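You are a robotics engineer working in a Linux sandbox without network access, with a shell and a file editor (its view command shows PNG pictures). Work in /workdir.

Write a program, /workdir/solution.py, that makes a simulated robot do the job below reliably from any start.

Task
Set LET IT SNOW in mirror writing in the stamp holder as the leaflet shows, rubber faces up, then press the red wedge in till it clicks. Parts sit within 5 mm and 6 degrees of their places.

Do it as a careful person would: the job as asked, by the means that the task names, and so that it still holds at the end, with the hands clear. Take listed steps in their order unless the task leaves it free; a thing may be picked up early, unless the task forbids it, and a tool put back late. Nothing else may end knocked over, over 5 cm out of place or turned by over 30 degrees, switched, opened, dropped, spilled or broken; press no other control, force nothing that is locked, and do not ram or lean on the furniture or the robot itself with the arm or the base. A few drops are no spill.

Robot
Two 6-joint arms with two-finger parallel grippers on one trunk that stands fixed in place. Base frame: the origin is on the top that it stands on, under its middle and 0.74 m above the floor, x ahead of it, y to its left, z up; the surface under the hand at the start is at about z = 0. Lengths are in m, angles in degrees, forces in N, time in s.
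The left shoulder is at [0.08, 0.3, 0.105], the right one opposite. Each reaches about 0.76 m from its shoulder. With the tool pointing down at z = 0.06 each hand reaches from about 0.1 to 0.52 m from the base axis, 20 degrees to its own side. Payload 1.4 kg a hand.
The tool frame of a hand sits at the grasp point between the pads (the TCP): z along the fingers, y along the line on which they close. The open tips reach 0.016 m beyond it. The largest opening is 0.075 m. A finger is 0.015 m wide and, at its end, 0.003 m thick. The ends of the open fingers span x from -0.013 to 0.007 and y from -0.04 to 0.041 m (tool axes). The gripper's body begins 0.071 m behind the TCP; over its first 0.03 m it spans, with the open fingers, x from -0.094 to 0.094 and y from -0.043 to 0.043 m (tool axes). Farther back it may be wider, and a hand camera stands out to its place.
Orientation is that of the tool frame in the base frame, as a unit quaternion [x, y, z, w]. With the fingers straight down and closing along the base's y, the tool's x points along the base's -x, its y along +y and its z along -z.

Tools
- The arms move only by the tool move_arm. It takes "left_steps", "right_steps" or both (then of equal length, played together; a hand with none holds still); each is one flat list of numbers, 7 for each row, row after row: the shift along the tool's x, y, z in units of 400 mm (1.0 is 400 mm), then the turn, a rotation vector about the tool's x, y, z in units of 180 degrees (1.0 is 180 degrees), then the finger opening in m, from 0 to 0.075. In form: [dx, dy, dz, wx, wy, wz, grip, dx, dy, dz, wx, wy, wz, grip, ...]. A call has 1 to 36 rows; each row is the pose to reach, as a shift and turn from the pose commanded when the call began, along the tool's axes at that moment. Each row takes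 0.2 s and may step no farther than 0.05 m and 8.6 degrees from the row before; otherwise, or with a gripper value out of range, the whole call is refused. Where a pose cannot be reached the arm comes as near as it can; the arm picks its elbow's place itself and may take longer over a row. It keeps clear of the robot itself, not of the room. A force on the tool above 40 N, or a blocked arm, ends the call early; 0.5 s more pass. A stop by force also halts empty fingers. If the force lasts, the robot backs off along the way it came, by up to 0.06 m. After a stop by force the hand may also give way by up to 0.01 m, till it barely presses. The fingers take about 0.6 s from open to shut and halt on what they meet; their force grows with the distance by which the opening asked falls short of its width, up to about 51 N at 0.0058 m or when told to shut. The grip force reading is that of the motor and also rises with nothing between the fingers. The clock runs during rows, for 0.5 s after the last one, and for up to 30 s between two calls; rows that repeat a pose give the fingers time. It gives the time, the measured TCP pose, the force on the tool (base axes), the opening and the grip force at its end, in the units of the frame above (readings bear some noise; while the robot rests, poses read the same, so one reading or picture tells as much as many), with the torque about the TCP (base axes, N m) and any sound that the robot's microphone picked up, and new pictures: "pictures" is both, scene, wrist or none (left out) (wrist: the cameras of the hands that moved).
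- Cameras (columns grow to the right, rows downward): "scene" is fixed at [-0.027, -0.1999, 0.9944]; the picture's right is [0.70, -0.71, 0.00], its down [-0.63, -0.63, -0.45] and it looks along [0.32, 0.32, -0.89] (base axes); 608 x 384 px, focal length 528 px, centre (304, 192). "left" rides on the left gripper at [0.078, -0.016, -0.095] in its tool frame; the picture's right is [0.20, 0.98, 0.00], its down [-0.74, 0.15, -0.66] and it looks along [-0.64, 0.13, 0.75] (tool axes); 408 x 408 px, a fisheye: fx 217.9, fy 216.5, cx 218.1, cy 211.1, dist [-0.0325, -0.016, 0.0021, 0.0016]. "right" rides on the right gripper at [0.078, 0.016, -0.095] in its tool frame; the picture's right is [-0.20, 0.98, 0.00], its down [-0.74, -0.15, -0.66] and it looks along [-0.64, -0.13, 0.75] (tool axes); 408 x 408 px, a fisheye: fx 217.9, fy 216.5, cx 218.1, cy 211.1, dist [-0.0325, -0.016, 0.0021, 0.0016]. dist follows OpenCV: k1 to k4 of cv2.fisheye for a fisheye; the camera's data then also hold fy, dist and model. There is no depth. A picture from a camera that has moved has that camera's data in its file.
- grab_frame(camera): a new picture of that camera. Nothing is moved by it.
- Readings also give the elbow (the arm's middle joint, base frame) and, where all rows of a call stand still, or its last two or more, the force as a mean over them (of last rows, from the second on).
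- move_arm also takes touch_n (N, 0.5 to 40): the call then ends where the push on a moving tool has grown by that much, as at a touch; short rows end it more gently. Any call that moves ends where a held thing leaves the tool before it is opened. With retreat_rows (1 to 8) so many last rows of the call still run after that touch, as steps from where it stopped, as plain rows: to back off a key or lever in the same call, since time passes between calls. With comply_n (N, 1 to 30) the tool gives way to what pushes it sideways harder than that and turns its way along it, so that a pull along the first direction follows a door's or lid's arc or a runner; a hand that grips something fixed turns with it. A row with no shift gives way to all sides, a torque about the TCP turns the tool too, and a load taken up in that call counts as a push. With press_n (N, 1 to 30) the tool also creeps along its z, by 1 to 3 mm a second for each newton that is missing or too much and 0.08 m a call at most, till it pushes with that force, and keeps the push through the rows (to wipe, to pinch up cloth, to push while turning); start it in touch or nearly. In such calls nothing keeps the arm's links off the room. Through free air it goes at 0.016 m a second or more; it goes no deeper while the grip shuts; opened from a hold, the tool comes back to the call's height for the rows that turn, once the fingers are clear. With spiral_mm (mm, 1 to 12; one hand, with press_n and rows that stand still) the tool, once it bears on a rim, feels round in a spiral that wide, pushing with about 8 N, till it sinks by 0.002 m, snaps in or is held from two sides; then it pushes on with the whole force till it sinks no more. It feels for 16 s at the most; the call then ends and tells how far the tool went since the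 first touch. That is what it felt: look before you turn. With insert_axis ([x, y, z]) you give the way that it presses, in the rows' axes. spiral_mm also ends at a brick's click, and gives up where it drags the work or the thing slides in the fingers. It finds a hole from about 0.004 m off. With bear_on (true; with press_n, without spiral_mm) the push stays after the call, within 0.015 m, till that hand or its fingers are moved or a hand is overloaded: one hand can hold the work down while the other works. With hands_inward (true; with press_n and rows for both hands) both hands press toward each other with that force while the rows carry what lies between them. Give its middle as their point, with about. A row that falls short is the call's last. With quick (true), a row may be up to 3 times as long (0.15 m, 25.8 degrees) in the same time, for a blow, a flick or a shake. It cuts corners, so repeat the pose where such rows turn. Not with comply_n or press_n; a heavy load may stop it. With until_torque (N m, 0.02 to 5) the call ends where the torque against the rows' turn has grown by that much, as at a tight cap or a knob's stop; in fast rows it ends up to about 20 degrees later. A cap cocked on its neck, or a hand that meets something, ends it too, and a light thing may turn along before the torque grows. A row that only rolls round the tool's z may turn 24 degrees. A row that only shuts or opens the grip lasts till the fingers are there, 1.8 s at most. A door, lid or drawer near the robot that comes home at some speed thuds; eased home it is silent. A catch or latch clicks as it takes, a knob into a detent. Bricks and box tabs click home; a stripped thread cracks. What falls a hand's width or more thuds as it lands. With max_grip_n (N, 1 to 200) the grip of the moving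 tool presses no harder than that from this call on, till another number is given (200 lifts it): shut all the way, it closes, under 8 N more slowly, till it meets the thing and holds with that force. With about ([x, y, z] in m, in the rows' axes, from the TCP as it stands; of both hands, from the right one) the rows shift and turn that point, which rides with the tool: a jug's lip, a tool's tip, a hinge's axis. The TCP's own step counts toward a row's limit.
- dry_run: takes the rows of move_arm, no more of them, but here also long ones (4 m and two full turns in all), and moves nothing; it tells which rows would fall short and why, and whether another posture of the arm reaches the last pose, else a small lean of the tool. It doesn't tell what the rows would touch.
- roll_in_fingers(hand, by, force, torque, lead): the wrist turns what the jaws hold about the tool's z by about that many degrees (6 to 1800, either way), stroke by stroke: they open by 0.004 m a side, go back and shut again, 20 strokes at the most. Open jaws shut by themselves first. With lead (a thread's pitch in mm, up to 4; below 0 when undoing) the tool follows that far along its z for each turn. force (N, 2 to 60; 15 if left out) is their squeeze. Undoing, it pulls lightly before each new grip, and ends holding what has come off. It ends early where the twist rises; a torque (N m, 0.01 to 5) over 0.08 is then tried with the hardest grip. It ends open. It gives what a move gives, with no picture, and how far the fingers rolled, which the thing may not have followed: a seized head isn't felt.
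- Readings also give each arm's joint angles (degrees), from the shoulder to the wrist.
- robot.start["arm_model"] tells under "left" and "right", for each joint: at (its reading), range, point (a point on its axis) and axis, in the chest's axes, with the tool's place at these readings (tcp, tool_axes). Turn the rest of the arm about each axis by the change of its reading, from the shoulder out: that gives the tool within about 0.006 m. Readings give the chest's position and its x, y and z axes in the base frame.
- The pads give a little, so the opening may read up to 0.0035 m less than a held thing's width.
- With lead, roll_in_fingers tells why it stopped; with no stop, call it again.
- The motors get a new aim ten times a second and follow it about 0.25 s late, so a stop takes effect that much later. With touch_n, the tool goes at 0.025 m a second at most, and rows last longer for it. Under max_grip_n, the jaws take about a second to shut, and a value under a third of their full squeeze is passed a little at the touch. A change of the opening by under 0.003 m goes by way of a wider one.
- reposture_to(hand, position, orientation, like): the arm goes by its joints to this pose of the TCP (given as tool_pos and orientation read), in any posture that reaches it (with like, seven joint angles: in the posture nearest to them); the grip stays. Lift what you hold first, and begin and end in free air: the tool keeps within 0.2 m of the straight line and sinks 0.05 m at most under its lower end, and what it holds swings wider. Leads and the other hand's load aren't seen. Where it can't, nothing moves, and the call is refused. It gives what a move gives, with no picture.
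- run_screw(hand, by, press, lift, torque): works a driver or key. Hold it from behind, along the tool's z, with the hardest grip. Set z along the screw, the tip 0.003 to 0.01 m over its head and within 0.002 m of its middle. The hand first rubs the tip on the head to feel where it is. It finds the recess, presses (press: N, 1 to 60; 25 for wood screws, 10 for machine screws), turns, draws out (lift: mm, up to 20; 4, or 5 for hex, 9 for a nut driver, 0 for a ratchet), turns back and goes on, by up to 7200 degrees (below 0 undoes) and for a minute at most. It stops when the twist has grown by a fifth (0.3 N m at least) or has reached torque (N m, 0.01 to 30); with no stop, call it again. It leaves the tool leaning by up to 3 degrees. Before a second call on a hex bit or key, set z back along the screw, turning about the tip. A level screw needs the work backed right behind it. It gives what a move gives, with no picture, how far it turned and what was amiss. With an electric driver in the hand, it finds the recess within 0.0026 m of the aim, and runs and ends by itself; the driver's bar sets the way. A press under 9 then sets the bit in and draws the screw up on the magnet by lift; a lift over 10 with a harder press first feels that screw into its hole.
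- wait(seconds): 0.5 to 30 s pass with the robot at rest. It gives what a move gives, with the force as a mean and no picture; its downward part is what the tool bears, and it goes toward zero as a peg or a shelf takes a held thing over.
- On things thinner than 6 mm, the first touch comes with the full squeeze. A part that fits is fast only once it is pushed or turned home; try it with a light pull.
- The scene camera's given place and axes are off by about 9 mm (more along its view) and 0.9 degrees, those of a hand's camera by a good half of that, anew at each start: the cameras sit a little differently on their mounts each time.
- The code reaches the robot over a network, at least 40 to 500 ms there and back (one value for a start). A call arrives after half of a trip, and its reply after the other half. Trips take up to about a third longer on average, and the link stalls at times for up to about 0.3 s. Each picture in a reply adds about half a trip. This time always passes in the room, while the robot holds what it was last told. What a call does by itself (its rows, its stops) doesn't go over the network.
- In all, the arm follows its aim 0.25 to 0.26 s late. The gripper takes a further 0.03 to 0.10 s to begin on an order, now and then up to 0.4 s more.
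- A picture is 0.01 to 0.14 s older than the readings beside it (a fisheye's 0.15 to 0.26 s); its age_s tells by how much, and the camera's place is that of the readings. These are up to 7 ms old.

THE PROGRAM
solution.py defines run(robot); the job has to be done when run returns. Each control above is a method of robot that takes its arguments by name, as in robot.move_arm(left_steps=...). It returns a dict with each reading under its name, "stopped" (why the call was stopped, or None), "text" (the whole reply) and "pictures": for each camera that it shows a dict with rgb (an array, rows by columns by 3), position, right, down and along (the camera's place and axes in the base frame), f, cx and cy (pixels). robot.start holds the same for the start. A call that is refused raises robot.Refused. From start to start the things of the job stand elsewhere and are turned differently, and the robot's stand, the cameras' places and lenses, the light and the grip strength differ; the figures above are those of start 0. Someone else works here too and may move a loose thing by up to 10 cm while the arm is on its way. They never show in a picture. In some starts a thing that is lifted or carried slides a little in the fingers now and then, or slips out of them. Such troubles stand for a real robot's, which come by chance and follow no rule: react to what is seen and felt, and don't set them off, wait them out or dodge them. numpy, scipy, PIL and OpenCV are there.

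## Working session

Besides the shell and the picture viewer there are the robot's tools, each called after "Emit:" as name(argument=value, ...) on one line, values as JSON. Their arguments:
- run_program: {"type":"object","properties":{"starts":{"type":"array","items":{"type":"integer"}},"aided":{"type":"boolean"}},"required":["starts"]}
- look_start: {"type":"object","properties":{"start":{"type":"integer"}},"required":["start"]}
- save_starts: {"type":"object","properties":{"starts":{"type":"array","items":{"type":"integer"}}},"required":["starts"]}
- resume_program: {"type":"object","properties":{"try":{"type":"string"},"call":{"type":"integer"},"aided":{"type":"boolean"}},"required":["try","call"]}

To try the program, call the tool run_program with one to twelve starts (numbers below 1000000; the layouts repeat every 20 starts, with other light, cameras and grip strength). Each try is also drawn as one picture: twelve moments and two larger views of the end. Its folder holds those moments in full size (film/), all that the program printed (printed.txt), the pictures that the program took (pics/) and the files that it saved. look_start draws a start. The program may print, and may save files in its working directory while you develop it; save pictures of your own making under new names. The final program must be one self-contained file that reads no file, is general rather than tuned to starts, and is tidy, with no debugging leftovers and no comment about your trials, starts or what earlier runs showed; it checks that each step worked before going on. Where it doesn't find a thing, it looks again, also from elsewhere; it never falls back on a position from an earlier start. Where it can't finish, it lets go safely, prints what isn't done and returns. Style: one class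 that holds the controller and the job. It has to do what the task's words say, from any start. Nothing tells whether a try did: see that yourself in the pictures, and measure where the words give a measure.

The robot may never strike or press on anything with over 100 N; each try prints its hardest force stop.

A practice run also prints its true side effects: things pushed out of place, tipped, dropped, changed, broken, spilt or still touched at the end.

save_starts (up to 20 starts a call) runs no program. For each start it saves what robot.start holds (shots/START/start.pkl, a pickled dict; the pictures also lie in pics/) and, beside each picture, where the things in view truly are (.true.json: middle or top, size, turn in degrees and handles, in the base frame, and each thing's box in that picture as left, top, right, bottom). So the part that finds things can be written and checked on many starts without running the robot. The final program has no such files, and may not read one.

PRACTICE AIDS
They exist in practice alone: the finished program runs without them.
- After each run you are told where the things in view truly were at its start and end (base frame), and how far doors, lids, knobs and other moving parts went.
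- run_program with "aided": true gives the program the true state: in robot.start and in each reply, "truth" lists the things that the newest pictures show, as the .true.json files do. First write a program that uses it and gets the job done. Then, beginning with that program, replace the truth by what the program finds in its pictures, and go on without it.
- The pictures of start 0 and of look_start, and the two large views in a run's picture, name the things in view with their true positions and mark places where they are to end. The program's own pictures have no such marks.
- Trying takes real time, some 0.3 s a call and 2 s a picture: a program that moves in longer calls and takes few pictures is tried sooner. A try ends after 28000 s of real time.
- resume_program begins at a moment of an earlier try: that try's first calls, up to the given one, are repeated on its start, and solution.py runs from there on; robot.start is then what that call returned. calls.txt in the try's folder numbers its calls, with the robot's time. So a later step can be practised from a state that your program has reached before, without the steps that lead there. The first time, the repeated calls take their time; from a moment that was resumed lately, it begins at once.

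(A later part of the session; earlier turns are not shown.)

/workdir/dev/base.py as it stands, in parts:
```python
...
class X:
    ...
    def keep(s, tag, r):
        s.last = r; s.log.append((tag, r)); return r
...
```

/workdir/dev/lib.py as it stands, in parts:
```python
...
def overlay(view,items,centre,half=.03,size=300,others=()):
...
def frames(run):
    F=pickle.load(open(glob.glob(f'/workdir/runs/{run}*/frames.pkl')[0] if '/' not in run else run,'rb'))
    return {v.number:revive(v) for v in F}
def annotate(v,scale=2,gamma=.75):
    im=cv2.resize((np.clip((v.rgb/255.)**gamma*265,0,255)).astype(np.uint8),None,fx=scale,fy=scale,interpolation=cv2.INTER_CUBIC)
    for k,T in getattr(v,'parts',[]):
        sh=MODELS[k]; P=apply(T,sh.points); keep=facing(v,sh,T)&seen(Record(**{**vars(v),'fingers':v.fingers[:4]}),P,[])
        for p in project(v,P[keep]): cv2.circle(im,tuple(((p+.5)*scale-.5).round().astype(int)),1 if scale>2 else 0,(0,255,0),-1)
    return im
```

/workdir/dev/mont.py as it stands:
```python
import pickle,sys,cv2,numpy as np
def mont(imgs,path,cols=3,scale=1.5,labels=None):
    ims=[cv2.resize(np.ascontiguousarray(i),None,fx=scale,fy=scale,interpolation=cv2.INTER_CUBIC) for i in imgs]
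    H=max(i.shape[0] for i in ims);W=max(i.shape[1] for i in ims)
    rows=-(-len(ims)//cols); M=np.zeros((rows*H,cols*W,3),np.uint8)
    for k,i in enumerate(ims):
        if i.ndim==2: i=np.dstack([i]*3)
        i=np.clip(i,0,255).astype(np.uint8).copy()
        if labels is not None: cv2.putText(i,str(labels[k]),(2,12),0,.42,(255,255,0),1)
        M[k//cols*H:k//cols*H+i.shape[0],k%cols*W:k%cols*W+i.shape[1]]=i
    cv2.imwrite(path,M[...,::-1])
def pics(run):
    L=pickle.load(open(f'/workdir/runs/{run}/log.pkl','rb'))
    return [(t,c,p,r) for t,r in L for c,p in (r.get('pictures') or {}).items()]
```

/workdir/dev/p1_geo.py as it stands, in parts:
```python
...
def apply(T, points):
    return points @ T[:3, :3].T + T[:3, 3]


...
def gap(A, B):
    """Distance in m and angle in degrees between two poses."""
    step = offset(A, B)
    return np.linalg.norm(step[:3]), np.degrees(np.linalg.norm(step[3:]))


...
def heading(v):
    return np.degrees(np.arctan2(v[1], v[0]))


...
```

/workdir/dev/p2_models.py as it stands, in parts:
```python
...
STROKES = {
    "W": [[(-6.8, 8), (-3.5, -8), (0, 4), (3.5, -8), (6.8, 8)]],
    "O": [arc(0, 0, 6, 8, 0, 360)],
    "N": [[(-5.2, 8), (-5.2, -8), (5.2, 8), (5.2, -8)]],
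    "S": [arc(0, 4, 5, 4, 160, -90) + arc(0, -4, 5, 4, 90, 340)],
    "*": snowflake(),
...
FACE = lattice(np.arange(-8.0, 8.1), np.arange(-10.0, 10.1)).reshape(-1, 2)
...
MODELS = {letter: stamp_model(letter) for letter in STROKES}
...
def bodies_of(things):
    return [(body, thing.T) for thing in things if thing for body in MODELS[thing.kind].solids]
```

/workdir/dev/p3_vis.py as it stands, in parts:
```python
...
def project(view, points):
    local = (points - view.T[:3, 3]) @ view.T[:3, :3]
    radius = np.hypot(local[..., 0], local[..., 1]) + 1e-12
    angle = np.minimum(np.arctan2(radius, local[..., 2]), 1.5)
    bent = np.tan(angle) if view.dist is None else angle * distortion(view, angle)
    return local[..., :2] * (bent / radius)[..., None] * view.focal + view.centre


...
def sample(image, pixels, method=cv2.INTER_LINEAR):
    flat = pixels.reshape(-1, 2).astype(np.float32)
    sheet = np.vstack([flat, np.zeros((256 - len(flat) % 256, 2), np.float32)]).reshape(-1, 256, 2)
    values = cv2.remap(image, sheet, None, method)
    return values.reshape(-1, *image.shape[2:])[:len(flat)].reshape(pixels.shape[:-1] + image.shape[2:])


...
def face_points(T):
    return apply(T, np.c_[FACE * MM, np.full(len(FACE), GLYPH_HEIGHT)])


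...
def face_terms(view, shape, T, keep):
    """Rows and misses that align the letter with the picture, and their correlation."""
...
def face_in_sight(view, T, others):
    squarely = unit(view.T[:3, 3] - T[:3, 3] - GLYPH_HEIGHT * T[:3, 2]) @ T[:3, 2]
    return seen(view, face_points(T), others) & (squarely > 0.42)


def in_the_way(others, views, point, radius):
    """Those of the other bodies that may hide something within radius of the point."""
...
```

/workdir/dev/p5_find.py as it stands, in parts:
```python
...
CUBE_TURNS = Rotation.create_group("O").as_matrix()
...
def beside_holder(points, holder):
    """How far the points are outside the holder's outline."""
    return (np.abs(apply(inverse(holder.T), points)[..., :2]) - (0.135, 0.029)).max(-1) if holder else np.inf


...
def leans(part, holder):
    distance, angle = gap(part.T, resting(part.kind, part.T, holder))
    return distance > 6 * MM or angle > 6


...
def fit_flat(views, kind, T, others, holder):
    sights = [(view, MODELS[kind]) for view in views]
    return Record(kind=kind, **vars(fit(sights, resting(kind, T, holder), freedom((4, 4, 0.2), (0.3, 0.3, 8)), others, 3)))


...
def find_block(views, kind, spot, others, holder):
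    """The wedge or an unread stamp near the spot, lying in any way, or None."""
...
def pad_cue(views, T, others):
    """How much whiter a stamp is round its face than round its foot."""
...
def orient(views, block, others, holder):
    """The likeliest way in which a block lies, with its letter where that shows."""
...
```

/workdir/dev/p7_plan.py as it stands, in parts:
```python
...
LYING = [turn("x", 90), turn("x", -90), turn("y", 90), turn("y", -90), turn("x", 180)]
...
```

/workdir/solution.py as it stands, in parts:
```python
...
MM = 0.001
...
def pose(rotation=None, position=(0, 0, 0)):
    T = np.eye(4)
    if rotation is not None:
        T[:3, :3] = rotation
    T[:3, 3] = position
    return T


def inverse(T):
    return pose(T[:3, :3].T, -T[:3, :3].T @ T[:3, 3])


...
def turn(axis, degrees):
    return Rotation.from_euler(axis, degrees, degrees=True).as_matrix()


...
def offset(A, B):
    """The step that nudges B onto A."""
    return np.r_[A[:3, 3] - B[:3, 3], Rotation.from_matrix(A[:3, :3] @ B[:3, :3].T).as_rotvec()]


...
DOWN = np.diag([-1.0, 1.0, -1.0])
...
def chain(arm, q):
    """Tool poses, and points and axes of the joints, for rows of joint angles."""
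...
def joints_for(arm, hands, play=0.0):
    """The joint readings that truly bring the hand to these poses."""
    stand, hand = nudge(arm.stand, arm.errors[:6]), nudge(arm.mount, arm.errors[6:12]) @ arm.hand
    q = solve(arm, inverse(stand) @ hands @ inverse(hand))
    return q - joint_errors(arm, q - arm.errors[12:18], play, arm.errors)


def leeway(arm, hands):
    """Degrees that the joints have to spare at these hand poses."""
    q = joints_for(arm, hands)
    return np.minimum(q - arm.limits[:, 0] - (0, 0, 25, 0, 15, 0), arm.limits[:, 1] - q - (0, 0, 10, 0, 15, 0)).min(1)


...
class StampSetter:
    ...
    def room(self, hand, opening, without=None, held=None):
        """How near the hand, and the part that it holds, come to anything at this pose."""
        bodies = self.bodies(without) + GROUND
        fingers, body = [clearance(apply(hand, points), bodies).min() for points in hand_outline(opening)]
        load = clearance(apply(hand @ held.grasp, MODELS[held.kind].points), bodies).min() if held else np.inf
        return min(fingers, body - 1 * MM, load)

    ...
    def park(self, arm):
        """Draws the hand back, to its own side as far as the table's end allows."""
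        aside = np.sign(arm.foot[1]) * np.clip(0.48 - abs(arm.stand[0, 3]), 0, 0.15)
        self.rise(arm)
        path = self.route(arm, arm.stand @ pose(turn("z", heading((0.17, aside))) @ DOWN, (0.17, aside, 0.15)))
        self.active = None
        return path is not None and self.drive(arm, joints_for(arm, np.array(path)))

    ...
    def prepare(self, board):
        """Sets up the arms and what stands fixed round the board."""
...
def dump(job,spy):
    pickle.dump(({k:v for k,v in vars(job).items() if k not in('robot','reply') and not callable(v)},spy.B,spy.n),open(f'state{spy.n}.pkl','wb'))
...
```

```bash
cd /workdir/dev; sed -n '/^ pick I@. 219/,/<search/p;' ../runs/033_start106/log.txt | head -48 | grep -v "^ *glide" | cut -c1-170; echo ......;  sed -n '/view48 /,/view49 /p;' ../runs/033_start106/log.txt | grep -v "^ *glide"| cut -c1-170;  echo ......; sed -n '/^ pick None@. 200.8 -119.7/,/<pick/p;' ../runs/033_start106/log.txt | grep -v "^ *glide"| cut -c1-170
```

```text
 pick I@[ 219.8 -145.5   24. ]/98/up1.00 move(right c1.43 w24 slot6 to[  2. -97.])
  travel right [ 220.7 -151.2   82.8]
      #190 t454.3 r rows14 F[-0.  0.  0.] w36.0 g0 
  <travel True 0.1s 
  observe right
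      #191 t455.5 r rows3 F[0. 1. 1.] w36.0 g0 
      view43 call#191 located1 surprise 0.8 -0.9 0.2 -0.3 0.2 -0.9 after 0.1 -0.1 -0.0 -0.1 0.0 -0.0
  <observe view43 1.4s 
        known HAITLw?W*ONS*T | I e[-1.3 -1.3  0. ] -1.2 tilt0
        TRUE holder [  -7.5 -101.3   21. ] 20.0 *[-29.4   0.1  15. ]180/0 T[-7.3  0.3 15. ]-0/0
      #192 t460.0 r rows12 F[-1. -0.  0.] w36.0 g0 
  <glide [ 2.  -3.3  1.5] 0.0s miss -2.1 3.4 -1.5 -0.2 -0.2 -0.2
      #193 t461.4 r rows4 F[-0. -0.  1.] w36.0 g0 
  <glide [ 2.1 -3.6 -0.4] 0.0s miss -2.2 3.6 0.4 -0.1 -0.1 -0.3
      #194 t464.4 r rows12 F[-1. -2. -0.] w36.0 g0 
  <glide [ 1.8 -1.9  1.6] 0.0s miss -1.8 1.8 -1.6 0.2 0.3 -0.4
      #195 t465.8 r rows4 F[-0. -0.  1.] w36.0 g0 
  <glide [0.2 0.8 0.3] 0.0s miss -0.2 -0.8 -0.3 -0.0 -0.1 -0.1
      #196 t467.4 r rows5 F[-0.  0.  1.] w36.0 g0 
  <glide [ 0.6 -0.4 -0.4] 0.0s miss -0.7 0.4 0.4 -0.1 -0.0 -0.3
      #197 t468.7 r rows2 F[-1. -1.  4.] w23.1 g54 
      #198 t470.1 r rows4 F[-1.  1. -1.] w13.9 g0 
 <pick False 1.5s 
<step None 1.6s 
step
 search [ 215.8 -147.4   96.4] <function StampSetter.step.<lo
  look_at [ 215.8 -147.4   20. ] 0.2
   travel right [ 252.7 -124.4  109.3]
      #199 t472.4 r rows8 F[ 1.  0. -0.] w74.9 g0 
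   <travel True 0.0s 
   observe right
      #200 t473.6 r rows3 F[ 0. -0.  0.] w74.9 g0 
      view44 call#200 located1 surprise -1.6 -0.3 1.4 -0.1 0.2 -0.3 after -0.1 0.1 0.1 0.1 -0.0 -0.0
   <observe view44 1.4s 
        known HATLw?W*ONS*T | 
        TRUE holder [  -7.5 -101.3   21. ] 20.0 *[-29.4   0.1  15. ]180/0 T[-7.3  0.3 15. ]-0/0
  <look_at view44 1.5s 
 <search None 3.8s 
......
      view48 call#221 located1 surprise 0.8 -0.6 0.8 0.1 0.4 -0.8 after -0.1 -0.2 0.1 -0.2 0.0 -0.1
  <observe view48 1.5s 
        known HATLw?W*ONS*T | holder e[-0.7  0.3  0. ] -0.1 tilt0 ; HELD sure1 moved[0.0 -0.0 0.0 0.0 -0.0 0.0] I e[-1.3 -1.5  0.2] -0.1 tilt11
        TRUE holder [  -7.5 -101.3   21. ] 20.0 *[-29.4   0.1  15. ]180/0 T[-7.3  0.3 15. ]-0/0
      #222 t552.3 l rows14 F[-0.  0.  0.] w18.8 g56 
  <glide [ -1.3  -1.6 -15. ] 0.0s miss 1.4 1.8 15.1 -0.8 -0.4 0.8
      #223 t553.1 l rows3 F[-1.  1.  2.] w18.8 g56 
  <glide [ -1.4  -1.8 -25.7] 0.0s miss 1.5 2.0 25.8 -0.8 -0.4 0.8
      #224 t553.9 l rows2 F[-0.  0.  1.] w18.8 g56 
  <glide [ -1.4  -1.8 -33.6] 0.0s miss 1.5 2.0 33.7 -0.8 -0.4 0.8
  let_go left 0.006
      #225 t555.1 l rows2 F[ 0.  3. -0.] w32.0 g0 
      #226 t556.2 l rows2 F[ 0.  3. -1.] w32.0 g0 
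   observe left
      #227 t557.4 l rows3 F[0. 4. 1.] w32.0 g0 
      view49 call#227 located1 surprise -2.7 0.2 1.8 -0.1 1.0 0.0 after -0.3 -0.0 0.1 -0.1 0.0 -0.1
......
 pick None@[ 200.8 -119.7   24.3]/90/up1.00 move(right c1.00 w24 slotNone to[ 200. -120.])
  travel right [ 200.8 -120.2   82. ]
   park left
      #291 t780.1 l rows28 F[1. 2. 0.] w74.9 g0 
   <park True 0.1s 
      #292 t783.6 r rows14 F[ 1.  1. -0.] w36.0 g0 
  <travel True 0.2s 
  observe right
      #293 t784.8 r rows3 F[ 1. -0.  0.] w36.0 g0 
      view64 call#293 located1 surprise -1.8 -0.6 -0.1 0.0 0.2 -0.6 after -0.1 -0.2 -0.1 -0.1 0.1 0.0
  <observe view64 1.5s 
        known HATLw?W*ONS*T | 
        TRUE holder [  -7.5 -101.3   21. ] 20.0 *[-29.4   0.1  15. ]180/0 T[-7.3  0.3 15. ]-0/0
 <pick False 1.7s 
```

```bash
cd /workdir/dev; sed -n '218,227p' ../runs/033_start106/calls.txt | cut -c1-260; cat p6_arm.py p7_plan.py; cat > h3.py <<'E'
from lib import *
F=frames('033_start106')
cv2.imwrite('/workdir/v/a.png',np.hstack([annotate(F[n],2) for n in (48,49)])[...,::-1])
for n in (48,49): print((F[n].T@F[n].hand).round(3))
E
python3 h3.py
```

```text
218 537.8 s move_arm
219 545.7 s move_arm
220 548.3 s move_arm
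221 549.5 s move_arm
222 552.3 s move_arm
223 553.1 s move_arm
224 553.9 s move_arm
225 555.1 s move_arm
226 556.2 s move_arm
227 557.4 s move_arm

# ---------------------------------------------------------------- arms

JOINTS = [0, 1, 3, 4, 5, 6]
STRETCHED = np.array([[0, 0, 90, 0, 90, 0.0]])
DOWN = np.diag([-1.0, 1.0, -1.0])
# What is calibrated: the arm's stand and the camera's mount (m, rad), and for each joint
# its zero, gain, sag and backlash (degrees). DRIFT is how far each may wander between pictures.
DOUBT = np.r_[[0.015, 0.015, 0.005], [0.02] * 3, [0.007] * 3, [0.012] * 3, [2.0] * 6, [0.7] * 6, [3.0] * 6, [0.06] * 6]
DRIFT = np.r_[[0.0002] * 3, [0.0] * 9, [0.04] * 6, [0.0] * 18]
BACKLASH = np.array([0.13, 0.05, 0.03, 0.1, 0.13, 0.16])
FRICTION = np.array([0.2, 0.0, 0.0, 0.0, 0.52, 0.55])


def tool_reading(reply, side):
    return pose(Rotation.from_quat(reply[side + "_orientation"]).as_matrix(), reply[side + "_tool_pos"])


def make_arm(side, start, base):
    """One arm. Its readings are taken about its foot, and base is the pose of the robot."""
    data = start["arm_model"][side]
    at, limits, points, axes = [np.array(data[key], float)[JOINTS] for key in ("at", "range", "point", "axis")]
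    foot = (points[0] + start["chest position"]) * (1, 1, 0)
    origin = np.array(start["chest position"]) - foot
    tool = pose(Rotation.from_matrix(np.array(data["tool_axes"]).T).as_matrix(), data["tcp"] + origin)
    mount = inverse(tool_reading(start, side)) @ make_view(start["pictures"][side]).T
    arm = Record(side=side, at=at, limits=limits, points=points + origin, axes=unit(axes), tool=tool, foot=foot,
                 stand=shifted(base, base[:3, :3] @ foot), mount=mount, hand=inverse(mount),
                 errors=np.r_[np.zeros(30), -BACKLASH], covariance=np.diag(DOUBT ** 2), play=np.zeros(6),
                 aim=shifted(tool_reading(start, side), -foot), trim=np.zeros(3), opening=0.075, held=None, lost=0)
    (arm.rest,), (points,), (axes,) = chain(arm, STRETCHED)
    arm.bends = np.vstack([points[1:4, ::2], (points[4, 0], points[5, 2])]) @ (1, 1j)
    arm.wrist = apply(inverse(arm.rest), np.array([points[4, 0], 0, points[5, 2]]))
    arm.signs = np.sign([axes[0, 2], 1, 1, 1, axes[4, 2], axes[5, 0]])
    arm.q = solve(arm, arm.aim[None])[0]
    return arm


def chain(arm, q):
    """Tool poses, and points and axes of the joints, for rows of joint angles."""
    T, points, axes = np.eye(4), [], []
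    for point, axis, angles in zip(arm.points, arm.axes, (q - arm.at).T):
        link = np.tile(np.eye(4), (len(q), 1, 1))
        link[:, :3, :3] = Rotation.from_rotvec(np.outer(angles, axis), degrees=True).as_matrix()
        link[:, :3, 3] = point - link[:, :3, :3] @ point
        T = T @ link
        points.append(T[:, :3, :3] @ point + T[:, :3, 3])
        axes.append(T[:, :3, :3] @ axis)
    return T @ arm.tool, np.stack(points, 1), np.stack(axes, 1)


def solve(arm, tools):
    """Joint angles for tool poses; the elbow comes out straight where they are too far away."""
    wrist = tools[:, :3, :3] @ arm.wrist + tools[:, :3, 3]
    swing = np.arctan2(wrist[:, 1], wrist[:, 0])
    M = Rotation.from_rotvec(-np.outer(swing, UP)).as_matrix() @ tools[:, :3, :3] @ arm.rest[:3, :3].T
    pitch = np.arctan2(M[:, 0, 0], M[:, 2, 0]) % (2 * np.pi) - np.pi / 2
    yaw, roll = np.arcsin(M[:, 1, 0].clip(-1, 1)), np.arctan2(-M[:, 1, 2], M[:, 1, 1])
    upper, fore, link = np.diff(arm.bends)
    span = np.hypot(wrist[:, 0], wrist[:, 1]) + 1j * wrist[:, 2] - link * np.exp(-1j * pitch) - arm.bends[0]
    cosine = (abs(span) ** 2 - abs(upper) ** 2 - abs(fore) ** 2) / (2 * abs(upper * fore))
    elbow = np.arccos(cosine.clip(-1, 1)) + np.angle(fore / upper)
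    shoulder = np.angle((upper + fore * np.exp(-1j * elbow)) / span)
    return STRETCHED + arm.signs * np.degrees(np.c_[swing, shoulder, elbow, pitch - shoulder - elbow, yaw, roll])


def joint_errors(arm, q, play, errors):
    tools, points, axes = chain(arm, q)
    weight = tools[:, :3, 3] - 0.11 * tools[:, :3, 2] - 0.03 * tools[:, :3, 0]
    load = (np.cross(UP, weight[:, None] - points) * axes).sum(2)
    zero, gain, sag, backlash = errors[12:].reshape(4, 6)
    return zero + gain * (q - arm.at) / 90 + sag * load + backlash * play


def camera_poses(arm, q, play, errors):
    """Where the hand's camera truly is at these joint readings."""
    tools = chain(arm, q + joint_errors(arm, q, play, errors))[0]
    return nudge(arm.stand, errors[:6]) @ tools @ nudge(arm.mount, errors[6:12])


def tool_pose(arm):
    """The tool as the robot reads it."""
    return chain(arm, arm.q[None])[0][0]


def hand_pose(arm):
    return camera_poses(arm, arm.q[None], arm.play, arm.errors)[0] @ arm.hand


def joints_for(arm, hands, play=0.0):
    """The joint readings that truly bring the hand to these poses."""
    stand, hand = nudge(arm.stand, arm.errors[:6]), nudge(arm.mount, arm.errors[6:12]) @ arm.hand
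    q = solve(arm, inverse(stand) @ hands @ inverse(hand))
    return q - joint_errors(arm, q - arm.errors[12:18], play, arm.errors)


def leeway(arm, hands):
    """Degrees that the joints have to spare at these hand poses."""
    q = joints_for(arm, hands)
    return np.minimum(q - arm.limits[:, 0] - (0, 0, 25, 0, 15, 0), arm.limits[:, 1] - q - (0, 0, 10, 0, 15, 0)).min(1)


def within_reach(arm, hand):
    """The pose, leaning outward as little as the arm needs, or None."""
    sideways = unit(np.cross(hand[:3, 3] - arm.stand[:3, 3], UP))
    leaning = np.tile(hand, (25, 1, 1))
    leaning[:, :3, :3] = Rotation.from_rotvec(np.outer(np.arange(25) * 1.5, sideways), degrees=True).as_matrix() @ hand[:3, :3]
    reached = leeway(arm, leaning) > 1
    return leaning[reached.argmax()] if reached.any() else None


def take_reading(arm, tool):
    q = solve(arm, shifted(tool, -arm.foot)[None])[0]
    arm.play, arm.q = np.clip(arm.play + (q - arm.q) / BACKLASH / 1.5, -1, 1), q


def camera_estimate(arm):
    """The camera's expected pose, how that hangs on the errors, and its covariance."""
    steps = np.diag(DOUBT * 1e-3)
    expected, *varied = [camera_poses(arm, arm.q[None], arm.play, arm.errors + s)[0] for s in [0, *steps]]
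    rows = np.array([offset(T, expected) for T in varied]).T / steps.diagonal()
    return expected, rows, rows @ arm.covariance @ rows.T + np.diag(np.r_[[0.0003] * 3, [0.002] * 3] ** 2)


def calibrate(arm, view):
    """Sets the view's true pose from the grid or else from the arm, and learns from the difference."""
    arm.covariance = arm.covariance + np.diag(DRIFT ** 2)
    view.T, rows, spread = camera_estimate(arm)
    found = locate_on_grid(view, np.sqrt(spread[0, 0] + spread[1, 1]) + 2 * MM)
    miss = offset(view.T if found is None else found, view.T)
    view.located = found is not None and (miss @ np.linalg.solve(spread, miss) < 250 or arm.lost >= 2)
    if view.located:
        if arm.lost >= 2:
            arm.covariance = arm.covariance + np.diag(DOUBT ** 2) / 10
            _, rows, spread = camera_estimate(arm)
        gain = arm.covariance @ rows.T @ np.linalg.inv(spread)
        arm.errors, arm.covariance = arm.errors + gain @ miss, arm.covariance - gain @ spread @ gain.T
        view.T, arm.lost = found, 0
    elif found is not None:
        arm.lost += 1


def find_fingers(arm, views):
    """Sets the hand's pose in its camera's frame from the fingers in the pictures."""
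    sights = [(Record(**{**vars(view), "T": arm.mount, "fingers": []}), hand_model(view.width)) for view in views]
    shifts = lattice(*[np.arange(-18, 18.1, 1.5) * MM] * 3).reshape(-1, 3)
    score = sum(edge_score(view, shape, pose(), shifts)[0] for view, shape in sights[:4])
    found = fit(sights, pose(None, shifts[score.argmax()]), freedom((5, 5, 5), (0.3, 0.3, 0.3)), reach=3)
    if found.edges > 0.25:
        arm.hand = inverse(arm.mount) @ found.T


def hand_outline(opening):
    """Points on the fingers, and on the body and camera of the hand."""
    inner = along([(6.6, 0, -11), (6, 0, 16), (-7, 0, 16), (-26, 0, -11)], 3)
    outer = along([(6.6, 7.4, -11), (6, 2.6, 16), (-7, 2.6, 16), (-26, 5, -11)], 3)
    root = np.vstack([along(line, 8) for line in ([(6.6, 7.4, -11), (7, 20, -42), (-66, 20, -45), (-26, 5, -11)],
                                                  [(7, 0, -11), (7, 0, -42), (-66, 0, -43), (-26, 0, -11)])])
    finger = np.vstack([inner, outer, root]) + (0, opening / MM / 2, 0)
    body = lattice(np.linspace(-96, 8, 7), np.linspace(-45, 45, 7), (-53, -110, -170, -230)).reshape(-1, 3)
    camera = lattice((70, 85, 100), (-30, -10, 10, 30), (-91, -120)).reshape(-1, 3)
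    return np.vstack([finger, finger * (1, -1, 1)]) * MM, np.vstack([body, camera]) * MM


def between(A, B, stride):
    """Evenly spaced poses that lead from A to B, each within a row's reach of the one before."""
    distance, angle = gap(B, A)
    n = int(max(distance / stride, angle / 8)) + 1
    return [nudge(A, offset(B, A) * (i + 1) / n) for i in range(n)]


def tremor(arm, tool):
    """Poses of a fine sideways tremor that dies away, after which the joints do not stick short of their aim."""
    swing = np.r_[np.linspace(3.0, 1.0, 10), 0] * (-1) ** np.arange(11)
    return list(chain(arm, solve(arm, tool[None]) + np.outer(swing, FRICTION))[0])

# ---------------------------------------------------------------- planning

ORDER = [*LINE, WEDGE]
SPARES = ["A", "H"]
STOCK = [*LINE, *SPARES]
INNER_END = 120.0 * MM
TIP = np.array([-0.5, 0, 16]) * MM
HALF_TURN = pose(turn("z", 180))
PITCHES = np.arange(-180, 180, 10)
LYING = [turn("x", 90), turn("x", -90), turn("y", 90), turn("y", -90), turn("x", 180)]


def slot_pose(n):
    """The n-th place of the line in the holder's frame."""
    x, _, z = half_size(ORDER[n])
    return pose(None, (INNER_END - x if ORDER[n] == WEDGE else -INNER_END + (2 * n + 1) * x, 0, z))


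def twins(part):
    """The poses in which the part looks just the same."""
    return [part.T, part.T @ HALF_TURN] if part.kind == WEDGE or part.kind in [*SAME_UPSIDE_DOWN] else [part.T]


def grasps_for(kind, retreat):
    """Ways to hold a part, as hand poses in its frame, drawn back by the retreat. Those that keep
    the fingers above the rails and off the stamp before it are fit for the holder."""
    size, grasps = half_size(kind), []
    blade = along([(6.6, 0, -11), (6, 0, 16), (-7, 0, 16), (-26, 0, -11)], 1) * MM - TIP
    for frame, pitch in itertools.product([*turn("z", [[0], [90], [180], [270]]), *LYING[:2]], PITCHES):
        R = frame @ DOWN @ turn("y", pitch)
        axis = np.abs(R[:, 1]).argmax()
        across, upright, tip = axis == 1, abs(pitch) <= 30 and axis < 2, 3 * MM * UP
        if upright:
            outline = blade @ R.T
            tip = 5 * MM * R[:, 2] * (1, 1, 0) - (outline[:, 2].min() - 1.5 * MM) * UP
            overhang = -size[0] + 1.5 * MM - (outline + tip)[(outline + tip)[:, 2] < 13.5 * MM, 0].min()
            tip[0] += max(overhang, 0) * across
        elif abs(pitch) > 100 or axis == 2:
            tip = np.zeros(3)
        grasps.append(Record(T=pose(R, tip - R @ (TIP + retreat * UP)), width=2 * size[axis], for_holder=across and upright,
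                             cost=(0.15, 0, 0.5)[axis] + 25 * abs(tip[0] - 5 * MM * R[0, 2]) * upright))
    return grasps


def handling_costs(arms, grasps, places):
    """The cost of each arm and grasp at each place; infinite where the hand cannot get there."""
    hands = places @ np.array([g.T for g in grasps])[:, None]
    tilt = np.degrees(np.arccos(-hands[..., 2, 2].clip(-1, 1)))
    possible = (tilt < 58) & (np.abs(hands[..., 2, 1]) < 0.75) & (hands[..., 2, 0] < 0.68)
    costs = np.full((len(arms), *tilt.shape), np.inf)
    for arm, cost in zip(arms, costs):
        room = np.minimum(leeway(arm, hands[possible]) - 3, leeway(arm, pose(None, 0.028 * UP) @ hands[possible]))
        cost[possible] = np.where(room > 0, (tilt[possible] / 70) ** 2 + 0.25 * np.exp(-np.abs(room) / 4), np.inf)
    return (costs + np.array([g.cost for g in grasps])[:, None]).reshape(-1, len(places))


def cheapest_moves(take, give, final, may_lean):
    """The cheapest moves from place 0 to one with a finite final cost: the total, and for each move
    the place and grasp of taking and the place and grasp of giving. Where it may lean, a part can
    be set down one step of pitch off, from which it rocks upright."""
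    rows = np.arange(len(take))
    steps = rows - rows % len(PITCHES) + (rows + np.array([[0], [1], [-1]])) % len(PITCHES)
    to_go, stages = final, []
    for _ in range(5):
        level, leaning = give + to_go, give + np.where(may_lean, to_go + 0.6, np.inf)
        arrivals = np.array([level.argmin(1), *leaning.argmin(1)[steps[1:]]])
        endings = np.array([level.min(1), *leaning.min(1)[steps[1:]]])
        total = take + 1 + endings.min(0)[:, None]
        stages.append((total.argmin(0), steps[endings.argmin(0), rows], arrivals[endings.argmin(0), rows]))
        to_go = np.minimum(final, total.min(0))
    moves, place = [], 0
    for taking, giving, arrival in reversed(stages):
        row = taking[place]
        moves.append((place, row, arrival[row], giving[row]))
        place = arrival[row]
        if np.isfinite(final[place]):
            break
    return total[:, 0].min(), moves

[[-0.02  1.   -0.01  0.2 ]
 [ 0.78  0.02  0.63 -0.13]
 [ 0.63  0.01 -0.78  0.1 ]
 [ 0.    0.    0.    1.  ]]
[[-0.02  1.    0.    0.2 ]
 [ 0.78  0.02  0.63 -0.13]
 [ 0.63  0.01 -0.78  0.12]
 [ 0.    0.    0.    1.  ]]
```

```bash
cd /workdir/dev; cat > m5.py <<'E'
def run(robot):
    import pickle
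    job=StampSetter(robot); job.prepare(pose(turn('z',-90),(0.32,0.0,0)))
    arm=job.arms[0]; job.park(job.arms[1]); B=pose(turn('z',-90),(0.32,0.0,0))
    rng=np.random.default_rng(0); out=[]; seen_=set()
    while len(out)<400:
        R=turn('z',rng.uniform(0,360))@turn('y',rng.uniform(0,55))@turn('z',rng.uniform(0,360))@DOWN
        H=pose(R,(rng.uniform(.09,.27),rng.uniform(-.3,.15),rng.uniform(.03,.1)))
        W=inverse(B)@H
        if leeway(arm,W[None])[0]<3 or job.room(W,0.036)<2*MM or H[2,0]>.68: continue
        q=joints_for(arm,W[None]); tool=chain(arm,q)[0][0]
        s=offset(inverse(arm.aim)@tool,pose())
        try: r=robot.dry_run(left_steps=np.r_[s[:3]/.4,s[3:]/np.pi,.036].tolist())
        except robot.Refused as e: r={'text':'refused '+str(e)}
        out.append((H,q[0],r['text']))
    pickle.dump((out,arm),open('dry.pkl','wb')); print([k for k in r])
E
cat p[0-9]_*.py m5.py > ../solution.py
```

```text
(no output)
```

Emit:
run_program(starts=[2], aided=true)

```text
start 2: the program ran to its end; ended at 206 s after 401 calls; force stops 0; side effects: none; picture: runs/034_start2/film.png
truly, at the start (base frame, m): stamp holder middle [0.31, 0.02, 0.021], turned -90.0 degrees; letter w stamp middle [0.437, -0.081, 0.024], turned -109.0 degrees; letter o stamp middle [0.484, -0.168, 0.024], turned -144.0 degrees; letter n stamp middle [0.44, -0.025, 0.024], turned -95.0 degrees; letter s stamp middle [0.254, 0.023, 0.024], turned 96.0 degrees; snowflake stamp middle [0.347, 0.21, 0.024], turned 99.0 degrees; letter t stamp middle [0.451, 0.148, 0.024], turned -32.0 degrees; letter i stamp middle [0.342, -0.289, 0.024], turned 22.0 degrees; snowflake stamp middle [0.509, 0.129, 0.024], turned -108.0 degrees; letter t stamp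 middle [0.46, -0.225, 0.024], turned 14.0 degrees; letter e stamp middle [0.33, 0.276, 0.024], turned 91.0 degrees; letter l stamp middle [0.493, -0.269, 0.024], turned 124.0 degrees; locking wedge middle [0.269, -0.238, 0.025], turned -86.0 degrees; letter h stamp middle [0.465, 0.23, 0.024], turned -90.0 degrees; letter a stamp middle [0.395, 0.02, 0.024], turned -90.0 degrees; blue project board middle [0.37, 0.02, 0.009], turned -90.0 degrees
truly, at the end (base frame, m): stamp holder middle [0.31, 0.02, 0.021], turned -90.0 degrees; letter w stamp middle [0.437, -0.081, 0.024], turned -109.0 degrees; letter o stamp middle [0.484, -0.168, 0.024], turned -144.0 degrees; letter n stamp middle [0.44, -0.025, 0.024], turned -95.0 degrees; letter s stamp middle [0.254, 0.023, 0.024], turned 96.0 degrees; snowflake stamp middle [0.347, 0.21, 0.024], turned 99.0 degrees; letter t stamp middle [0.451, 0.148, 0.024], turned -32.0 degrees; letter i stamp middle [0.342, -0.289, 0.024], turned 22.0 degrees; snowflake stamp middle [0.509, 0.129, 0.024], turned -108.0 degrees; letter t stamp middle [0.46, -0.225, 0.024], turned 14.0 degrees; letter e stamp middle [0.33, 0.276, 0.024], turned 91.0 degrees; letter l stamp middle [0.493, -0.269, 0.024], turned 124.0 degrees; locking wedge middle [0.269, -0.238, 0.025], turned -86.0 degrees; letter h stamp middle [0.465, 0.23, 0.024], turned -90.0 degrees; letter a stamp middle [0.395, 0.02, 0.024], turned -90.0 degrees; blue project board middle [0.37, 0.02, 0.009], turned -90.0 degrees
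['stopped', 'text', 'every row is in reach', 'truth', 'pictures']
```

```bash
cd /workdir/dev; cat > h4.py <<'E'
from lib import *
import re,collections
out,arm=pickle.load(open(glob.glob('../runs/034*/dry.pkl')[0],'rb'))
c=collections.Counter(re.sub(r'[-\d.]+','N',t)[:260] for _,_,t in out)
for k,n in c.most_common(12): print(n,repr(k))
print([t for _,_,t in out if 'reach' not in t[:40]][:1])
E
python3 h4.py
```

```text
373 'every row is in reach'
18 'left hand would fall short: row N (row N: joint N at its end (N is at the shoulder); short by N m and N degrees; another posture of the arm reaches the last pose)'
4 "left hand would fall short: row N (row N: the arm would meet the robot's body; short by N m and N degrees; no clear posture reaches the last pose from here; it does with the tool turned by [N, N, N] degrees about the base axes)"
2 "left hand would fall short: row N (row N: the arm would meet the robot's body; short by N m and N degrees; no clear posture reaches the last pose from here)"
2 'left hand would fall short: row N (row N: joint N at its end (N is at the shoulder); short by N m and N degrees; no clear posture reaches the last pose from here; it does with the tool turned by [N, N, N] degrees about the base axes)'
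1 'left hand would fall short: row N (row N: the arm would meet the other arm; short by N m and N degrees; no clear posture reaches the last pose from here; it does with the tool turned by [N, N, N] degrees about the base axes)'
['left hand would fall short: row 1 (row 1: joint 6 at its end (1 is at the shoulder); short by 0.268 m and 94.0 degrees; another posture of the arm reaches the last pose)']
```

```bash
cd /workdir/dev; cat > h4.py <<'E'
from lib import *
import re,collections
out,arm=pickle.load(open(glob.glob('../runs/034*/dry.pkl')[0],'rb'))
rows=[]
for H,q,t in out:
    _,P,_=chain(arm,q[None]); P=P[0]+arm.foot
    w=apply(H,arm.wrist); a=arm.foot[:2]; d=w[:2]-a; s=np.clip(-a@d/(d@d),0,1); dist=np.linalg.norm(a+s*d)
    rows.append((dist,q[0],w,H,t))
for dist,q0,w,H,t in sorted(rows,key=lambda r:r[0])[:40]: print(f'{dist:.3f} {q0:.0f}',w.round(2),H[:3,3].round(2),t[36:100])
print()
for dist,q0,w,H,t in rows:
    if 'meet' in t and dist>.1: print(f'{dist:.3f} {q0:.0f}',w.round(2),H[:3,3].round(2),t[36:100])
print(arm.limits,arm.wrist)
E
python3 h4.py
```

```text
0.047 92 [ 0.04 -0.13  0.21] [ 0.11 -0.1   0.06] 
0.050 92 [ 0.05 -0.11  0.18] [ 0.16 -0.05  0.06] 
0.052 91 [ 0.05 -0.14  0.22] [ 0.12 -0.17  0.07] 
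0.056 91 [ 0.05 -0.17  0.26] [ 0.1  -0.19  0.1 ] 
0.058 90 [ 0.06 -0.19  0.2 ] [ 0.11 -0.17  0.04] ow 1: the arm would meet the robot's body; short by 0.02 m and 6
0.059 90 [ 0.06 -0.15  0.22] [ 0.09 -0.13  0.05] 
0.059 90 [ 0.06 -0.2   0.25] [ 0.1  -0.18  0.08] ow 1: the arm would meet the other arm; short by 0.022 m and 3.0
0.062 90 [ 0.06 -0.13  0.21] [ 0.13 -0.08  0.06] 
0.067 89 [ 0.07 -0.09  0.21] [ 0.1  -0.06  0.04] 
0.069 88 [ 0.07 -0.13  0.17] [ 0.18 -0.08  0.05] 
0.080 86 [ 0.09 -0.12  0.21] [ 0.17 -0.19  0.08] 
0.081 86 [ 0.09 -0.13  0.22] [ 0.14 -0.15  0.06] ow 1: joint 6 at its end (1 is at the shoulder); short by 0.275 
0.083 85 [ 0.09 -0.1   0.25] [ 0.11 -0.11  0.08] ow 1: joint 6 at its end (1 is at the shoulder); short by 0.259 
0.085 85 [ 0.1  -0.16  0.22] [ 0.1  -0.12  0.05] 
0.086 85 [ 0.1  -0.11  0.24] [ 0.11 -0.2   0.09] ow 1: joint 6 at its end (1 is at the shoulder); short by 0.277 
0.087 85 [ 0.1  -0.16  0.22] [ 0.13 -0.14  0.05] 
0.088 85 [ 0.1  -0.11  0.23] [ 0.09 -0.1   0.06] 
0.089 84 [ 0.1  -0.15  0.26] [ 0.1  -0.19  0.1 ] 
0.090 84 [ 0.11 -0.15  0.24] [ 0.13 -0.15  0.07] 
0.090 84 [ 0.1  -0.12  0.22] [ 0.17 -0.22  0.09] 
0.092 84 [ 0.1  -0.1   0.21] [ 0.12 -0.04  0.05] 
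0.093 84 [ 0.1  -0.08  0.21] [ 0.2  -0.04  0.07] 
0.094 83 [ 0.1  -0.05  0.26] [ 0.11 -0.01  0.1 ] 
0.096 83 [ 0.11 -0.11  0.22] [ 0.11 -0.21  0.07] 
0.096 83 [ 0.12 -0.16  0.2 ] [ 0.2  -0.17  0.04] 
0.101 82 [ 0.11 -0.02  0.24] [0.12 0.03 0.07] 
0.102 82 [ 0.13 -0.17  0.2 ] [ 0.18 -0.18  0.03] 
0.103 82 [ 0.13 -0.15  0.23] [ 0.19 -0.17  0.08] ow 1: joint 6 at its end (1 is at the shoulder); short by 0.268 
0.103 82 [ 0.12 -0.14  0.2 ] [ 0.19 -0.21  0.07] 
0.103 82 [ 0.11 -0.04  0.22] [ 0.13 -0.01  0.05] 
0.104 81 [ 0.12 -0.07  0.15] [ 0.15 -0.19  0.03] 
0.107 83 [0.09 0.06 0.23] [0.12 0.09 0.07] 
0.108 81 [ 0.11 -0.01  0.23] [0.11 0.09 0.09] 
0.110 80 [0.11 0.03 0.22] [0.12 0.08 0.05] 
0.110 89 [0.07 0.09 0.26] [0.11 0.09 0.1 ] 
0.112 80 [0.11 0.03 0.2 ] [0.15 0.1  0.05] ow 1: joint 6 at its end (1 is at the shoulder); short by 0.156 
0.113 80 [ 0.14 -0.16  0.2 ] [ 0.18 -0.19  0.04] 
0.114 80 [ 0.13 -0.06  0.22] [ 0.09 -0.03  0.05] 
0.114 79 [ 0.12 -0.02  0.22] [ 0.16 -0.03  0.05] ow 1: joint 6 at its end (1 is at the shoulder); short by 0.201 
0.115 79 [ 0.13 -0.09  0.18] [ 0.15 -0.18  0.04] ow 1: joint 6 at its end (1 is at the shoulder); short by 0.266 

0.126 77 [ 0.16 -0.14  0.18] [ 0.13 -0.24  0.04] ow 1: the arm would meet the robot's body; short by 0.004 m and 
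0.119 117 [-0.03  0.11  0.17] [0.1  0.13 0.07] ow 1: the arm would meet the robot's body; short by 0.12 m and 4
0.121 78 [ 0.16 -0.16  0.21] [ 0.1  -0.16  0.05] ow 1: the arm would meet the robot's body; short by 0.003 m and 
0.274 48 [0.1  0.25 0.22] [0.13 0.15 0.09] ow 1: the arm would meet the robot's body; short by 0.02 m and 4
0.139 74 [ 0.19 -0.18  0.18] [ 0.1  -0.21  0.04] ow 1: the arm would meet the robot's body; short by 0.046 m and 
[[-148.  173.]
 [ -88.  118.]
 [   2.  175.]
 [ -88.   88.]
 [   2.  178.]
 [-118.  118.]] [-0.04 -0.   -0.17]
```

```bash
cd /workdir/dev; cat > h5.py <<'E'
from lib import *
F=frames('033_start106')
V=[F[n] for n in (60,61,62,63)]
things=[Record(kind=k,T=T) for k,T in V[0].parts if gap(T,pose(None,(.2,-.12,.024)))[0]>.02]; holder=[t for t in things if t.kind=='holder'][0]; others=bodies_of(things)
spot=np.array([.2006,-.1195,.024]); print(beside_holder(spot,holder))
for k in (1,2,3,4):
    views=V[:k]; b=find_block(views,None,spot,others,holder)
    if b is None: print(k,None); continue
    print(k,(b.T[:3,3]*1e3).round(1),b.T[2,:3],b.edges,leans(b,holder))
    o=orient(views,b,others,holder); print('   ->',o.kind,(o.T[:3,3]*1e3).round(1),o.T[2,:3],o.score)
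oth=in_the_way(others,views,spot,.03)
for R in CUBE_TURNS:
    f=fit_flat(views,None,b.T@pose(R),oth,holder)
    if abs(f.T[2,2])>.9:
        masks=[(v,face_in_sight(v,f.T,oth)) for v in views]
        print(f.T[2,2].round(1),round(heading(f.T[:,0])),round(f.edges,2),round(pad_cue(views,f.T,oth),2),[round(m.mean(),1) for _,m in masks],max([(round(face_terms(v,MODELS[l],f.T,m)[2],2),l) for v,m in masks if m.mean()>.7 for l in STROKES],default=None))
cv2.imwrite('/workdir/v/a.png',np.hstack([overlay(v,[(MODELS[None],o.T)],spot,.03,300) for v in V])[...,::-1])
E
python3 h5.py
```

```text
0.059737999377411505
1 [ 198.8 -119.8   24. ] [ 0. -0.  1.] 0.5889583499860352 False
   -> None [ 200.3 -119.8   24. ] [-0. -0. -1.] 0.6272649635586125
2 [ 201.  -119.8   24.1] [0. 0. 1.] 0.5172954737357989 False
   -> None [ 201.  -119.8   24.1] [0. 0. 1.] 0.70586252357024
3 [ 200.9 -119.8   24.2] [0. 0. 1.] 0.4582773679984066 False
   -> None [ 200.9 -119.8   24.2] [0. 0. 1.] 0.6784974230105307
4 [ 200.7 -119.6   24.3] [0. 0. 1.] 0.5552384907514738 False
   -> None [ 200.8 -119.7   24.3] [0. 0. 1.] 0.719675869743819
-1.0 90 0.57 0.0 [np.float64(0.0), np.float64(0.0), np.float64(0.0), np.float64(0.0)] None
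-1.0 -90 0.57 0.0 [np.float64(0.0), np.float64(0.0), np.float64(0.0), np.float64(0.0)] None
1.0 -90 0.54 0.0 [np.float64(1.0), np.float64(1.0), np.float64(1.0), np.float64(1.0)] (np.float64(0.63), 'I')
1.0 90 0.54 0.0 [np.float64(1.0), np.float64(1.0), np.float64(1.0), np.float64(1.0)] (np.float64(0.63), 'I')
1.0 177 0.26 0.0 [np.float64(1.0), np.float64(1.0), np.float64(1.0), np.float64(1.0)] (np.float64(0.25), 'E')
1.0 -3 0.25 0.0 [np.float64(1.0), np.float64(1.0), np.float64(1.0), np.float64(1.0)] (np.float64(0.3), 'T')
-1.0 -179 0.29 0.0 [np.float64(0.0), np.float64(0.0), np.float64(0.0), np.float64(0.0)] None
-1.0 1 0.29 0.0 [np.float64(0.0), np.float64(0.0), np.float64(0.0), np.float64(0.0)] None
```

View /workdir/v/a.png

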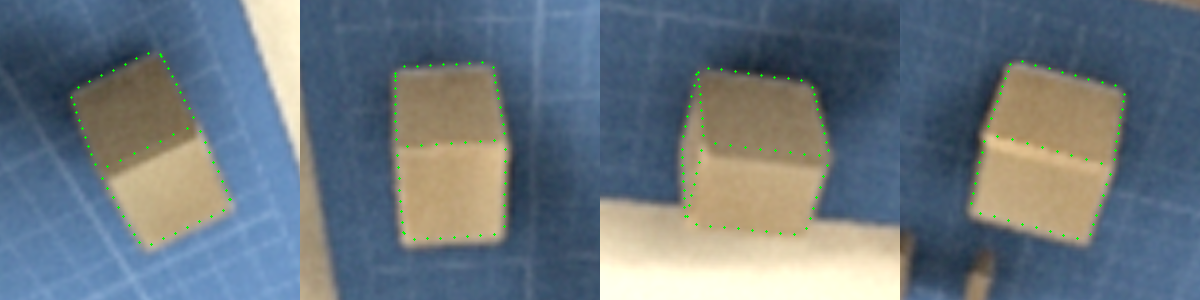

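```bash
cd /workdir/dev; cat > h6.py <<'E'
from lib import *
def contrast(view,T,keep):
    grey=np.sqrt(sample(view.image,project(view,face_points(T)[keep]),cv2.INTER_CUBIC)[...,:2].sum(1).clip(0))
    shade=np.linalg.qr(np.c_[np.ones(keep.sum()),FACE[keep]])[0]
    return (grey-shade@(shade.T@grey)).std()/grey.mean()
for run in ['033_start106','033_start107','033_start108','033_start110','033_start112','033_start116','032_start0','032_start3','032_start4','032_start9','032_start14']:
    F=frames(run); C=[];W=[]
    for n,v in F.items():
        if n%2: continue
        for k,T in getattr(v,'parts',[]):
            if k in STROKES or k is None:
                m=face_in_sight(v,T,[]); 
                if k and m.mean()>.8:
                    mt=face_terms(v,MODELS[k],T,m)[2]
                    if mt>.75: C.append(contrast(v,T,m))
                for R in LYING:
                    U=T@pose(R); m=face_in_sight(v,U,[])
                    if m.mean()>.9 and U[2,2]>.9: W.append(contrast(v,U,m))
    print(run,len(C),np.percentile(C,[0,2,50]).round(3),len(W),np.percentile(W or [0],[50,90]).round(3))
    del F
E
python3 h6.py
```

```text
033_start106 273 [0.09 0.11 0.18] 7 [0.1  0.12]
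033_start107 190 [0.08 0.11 0.21] 2 [0.01 0.01]
033_start108 209 [0.09 0.09 0.16] 3 [0.01 0.04]
033_start110 171 [0.17 0.18 0.25] 0 [0. 0.]
033_start112 212 [0.09 0.1  0.22] 2 [0.04 0.04]
033_start116 205 [0.06 0.1  0.2 ] 0 [0. 0.]
032_start0 123 [0.1  0.13 0.19] 0 [0. 0.]
032_start3 155 [0.14 0.15 0.22] 0 [0. 0.]
032_start4 212 [0.08 0.13 0.23] 21 [0.   0.01]
032_start9 181 [0.12 0.16 0.24] 0 [0. 0.]
032_start14 162 [0.12 0.16 0.22] 0 [0. 0.]
```

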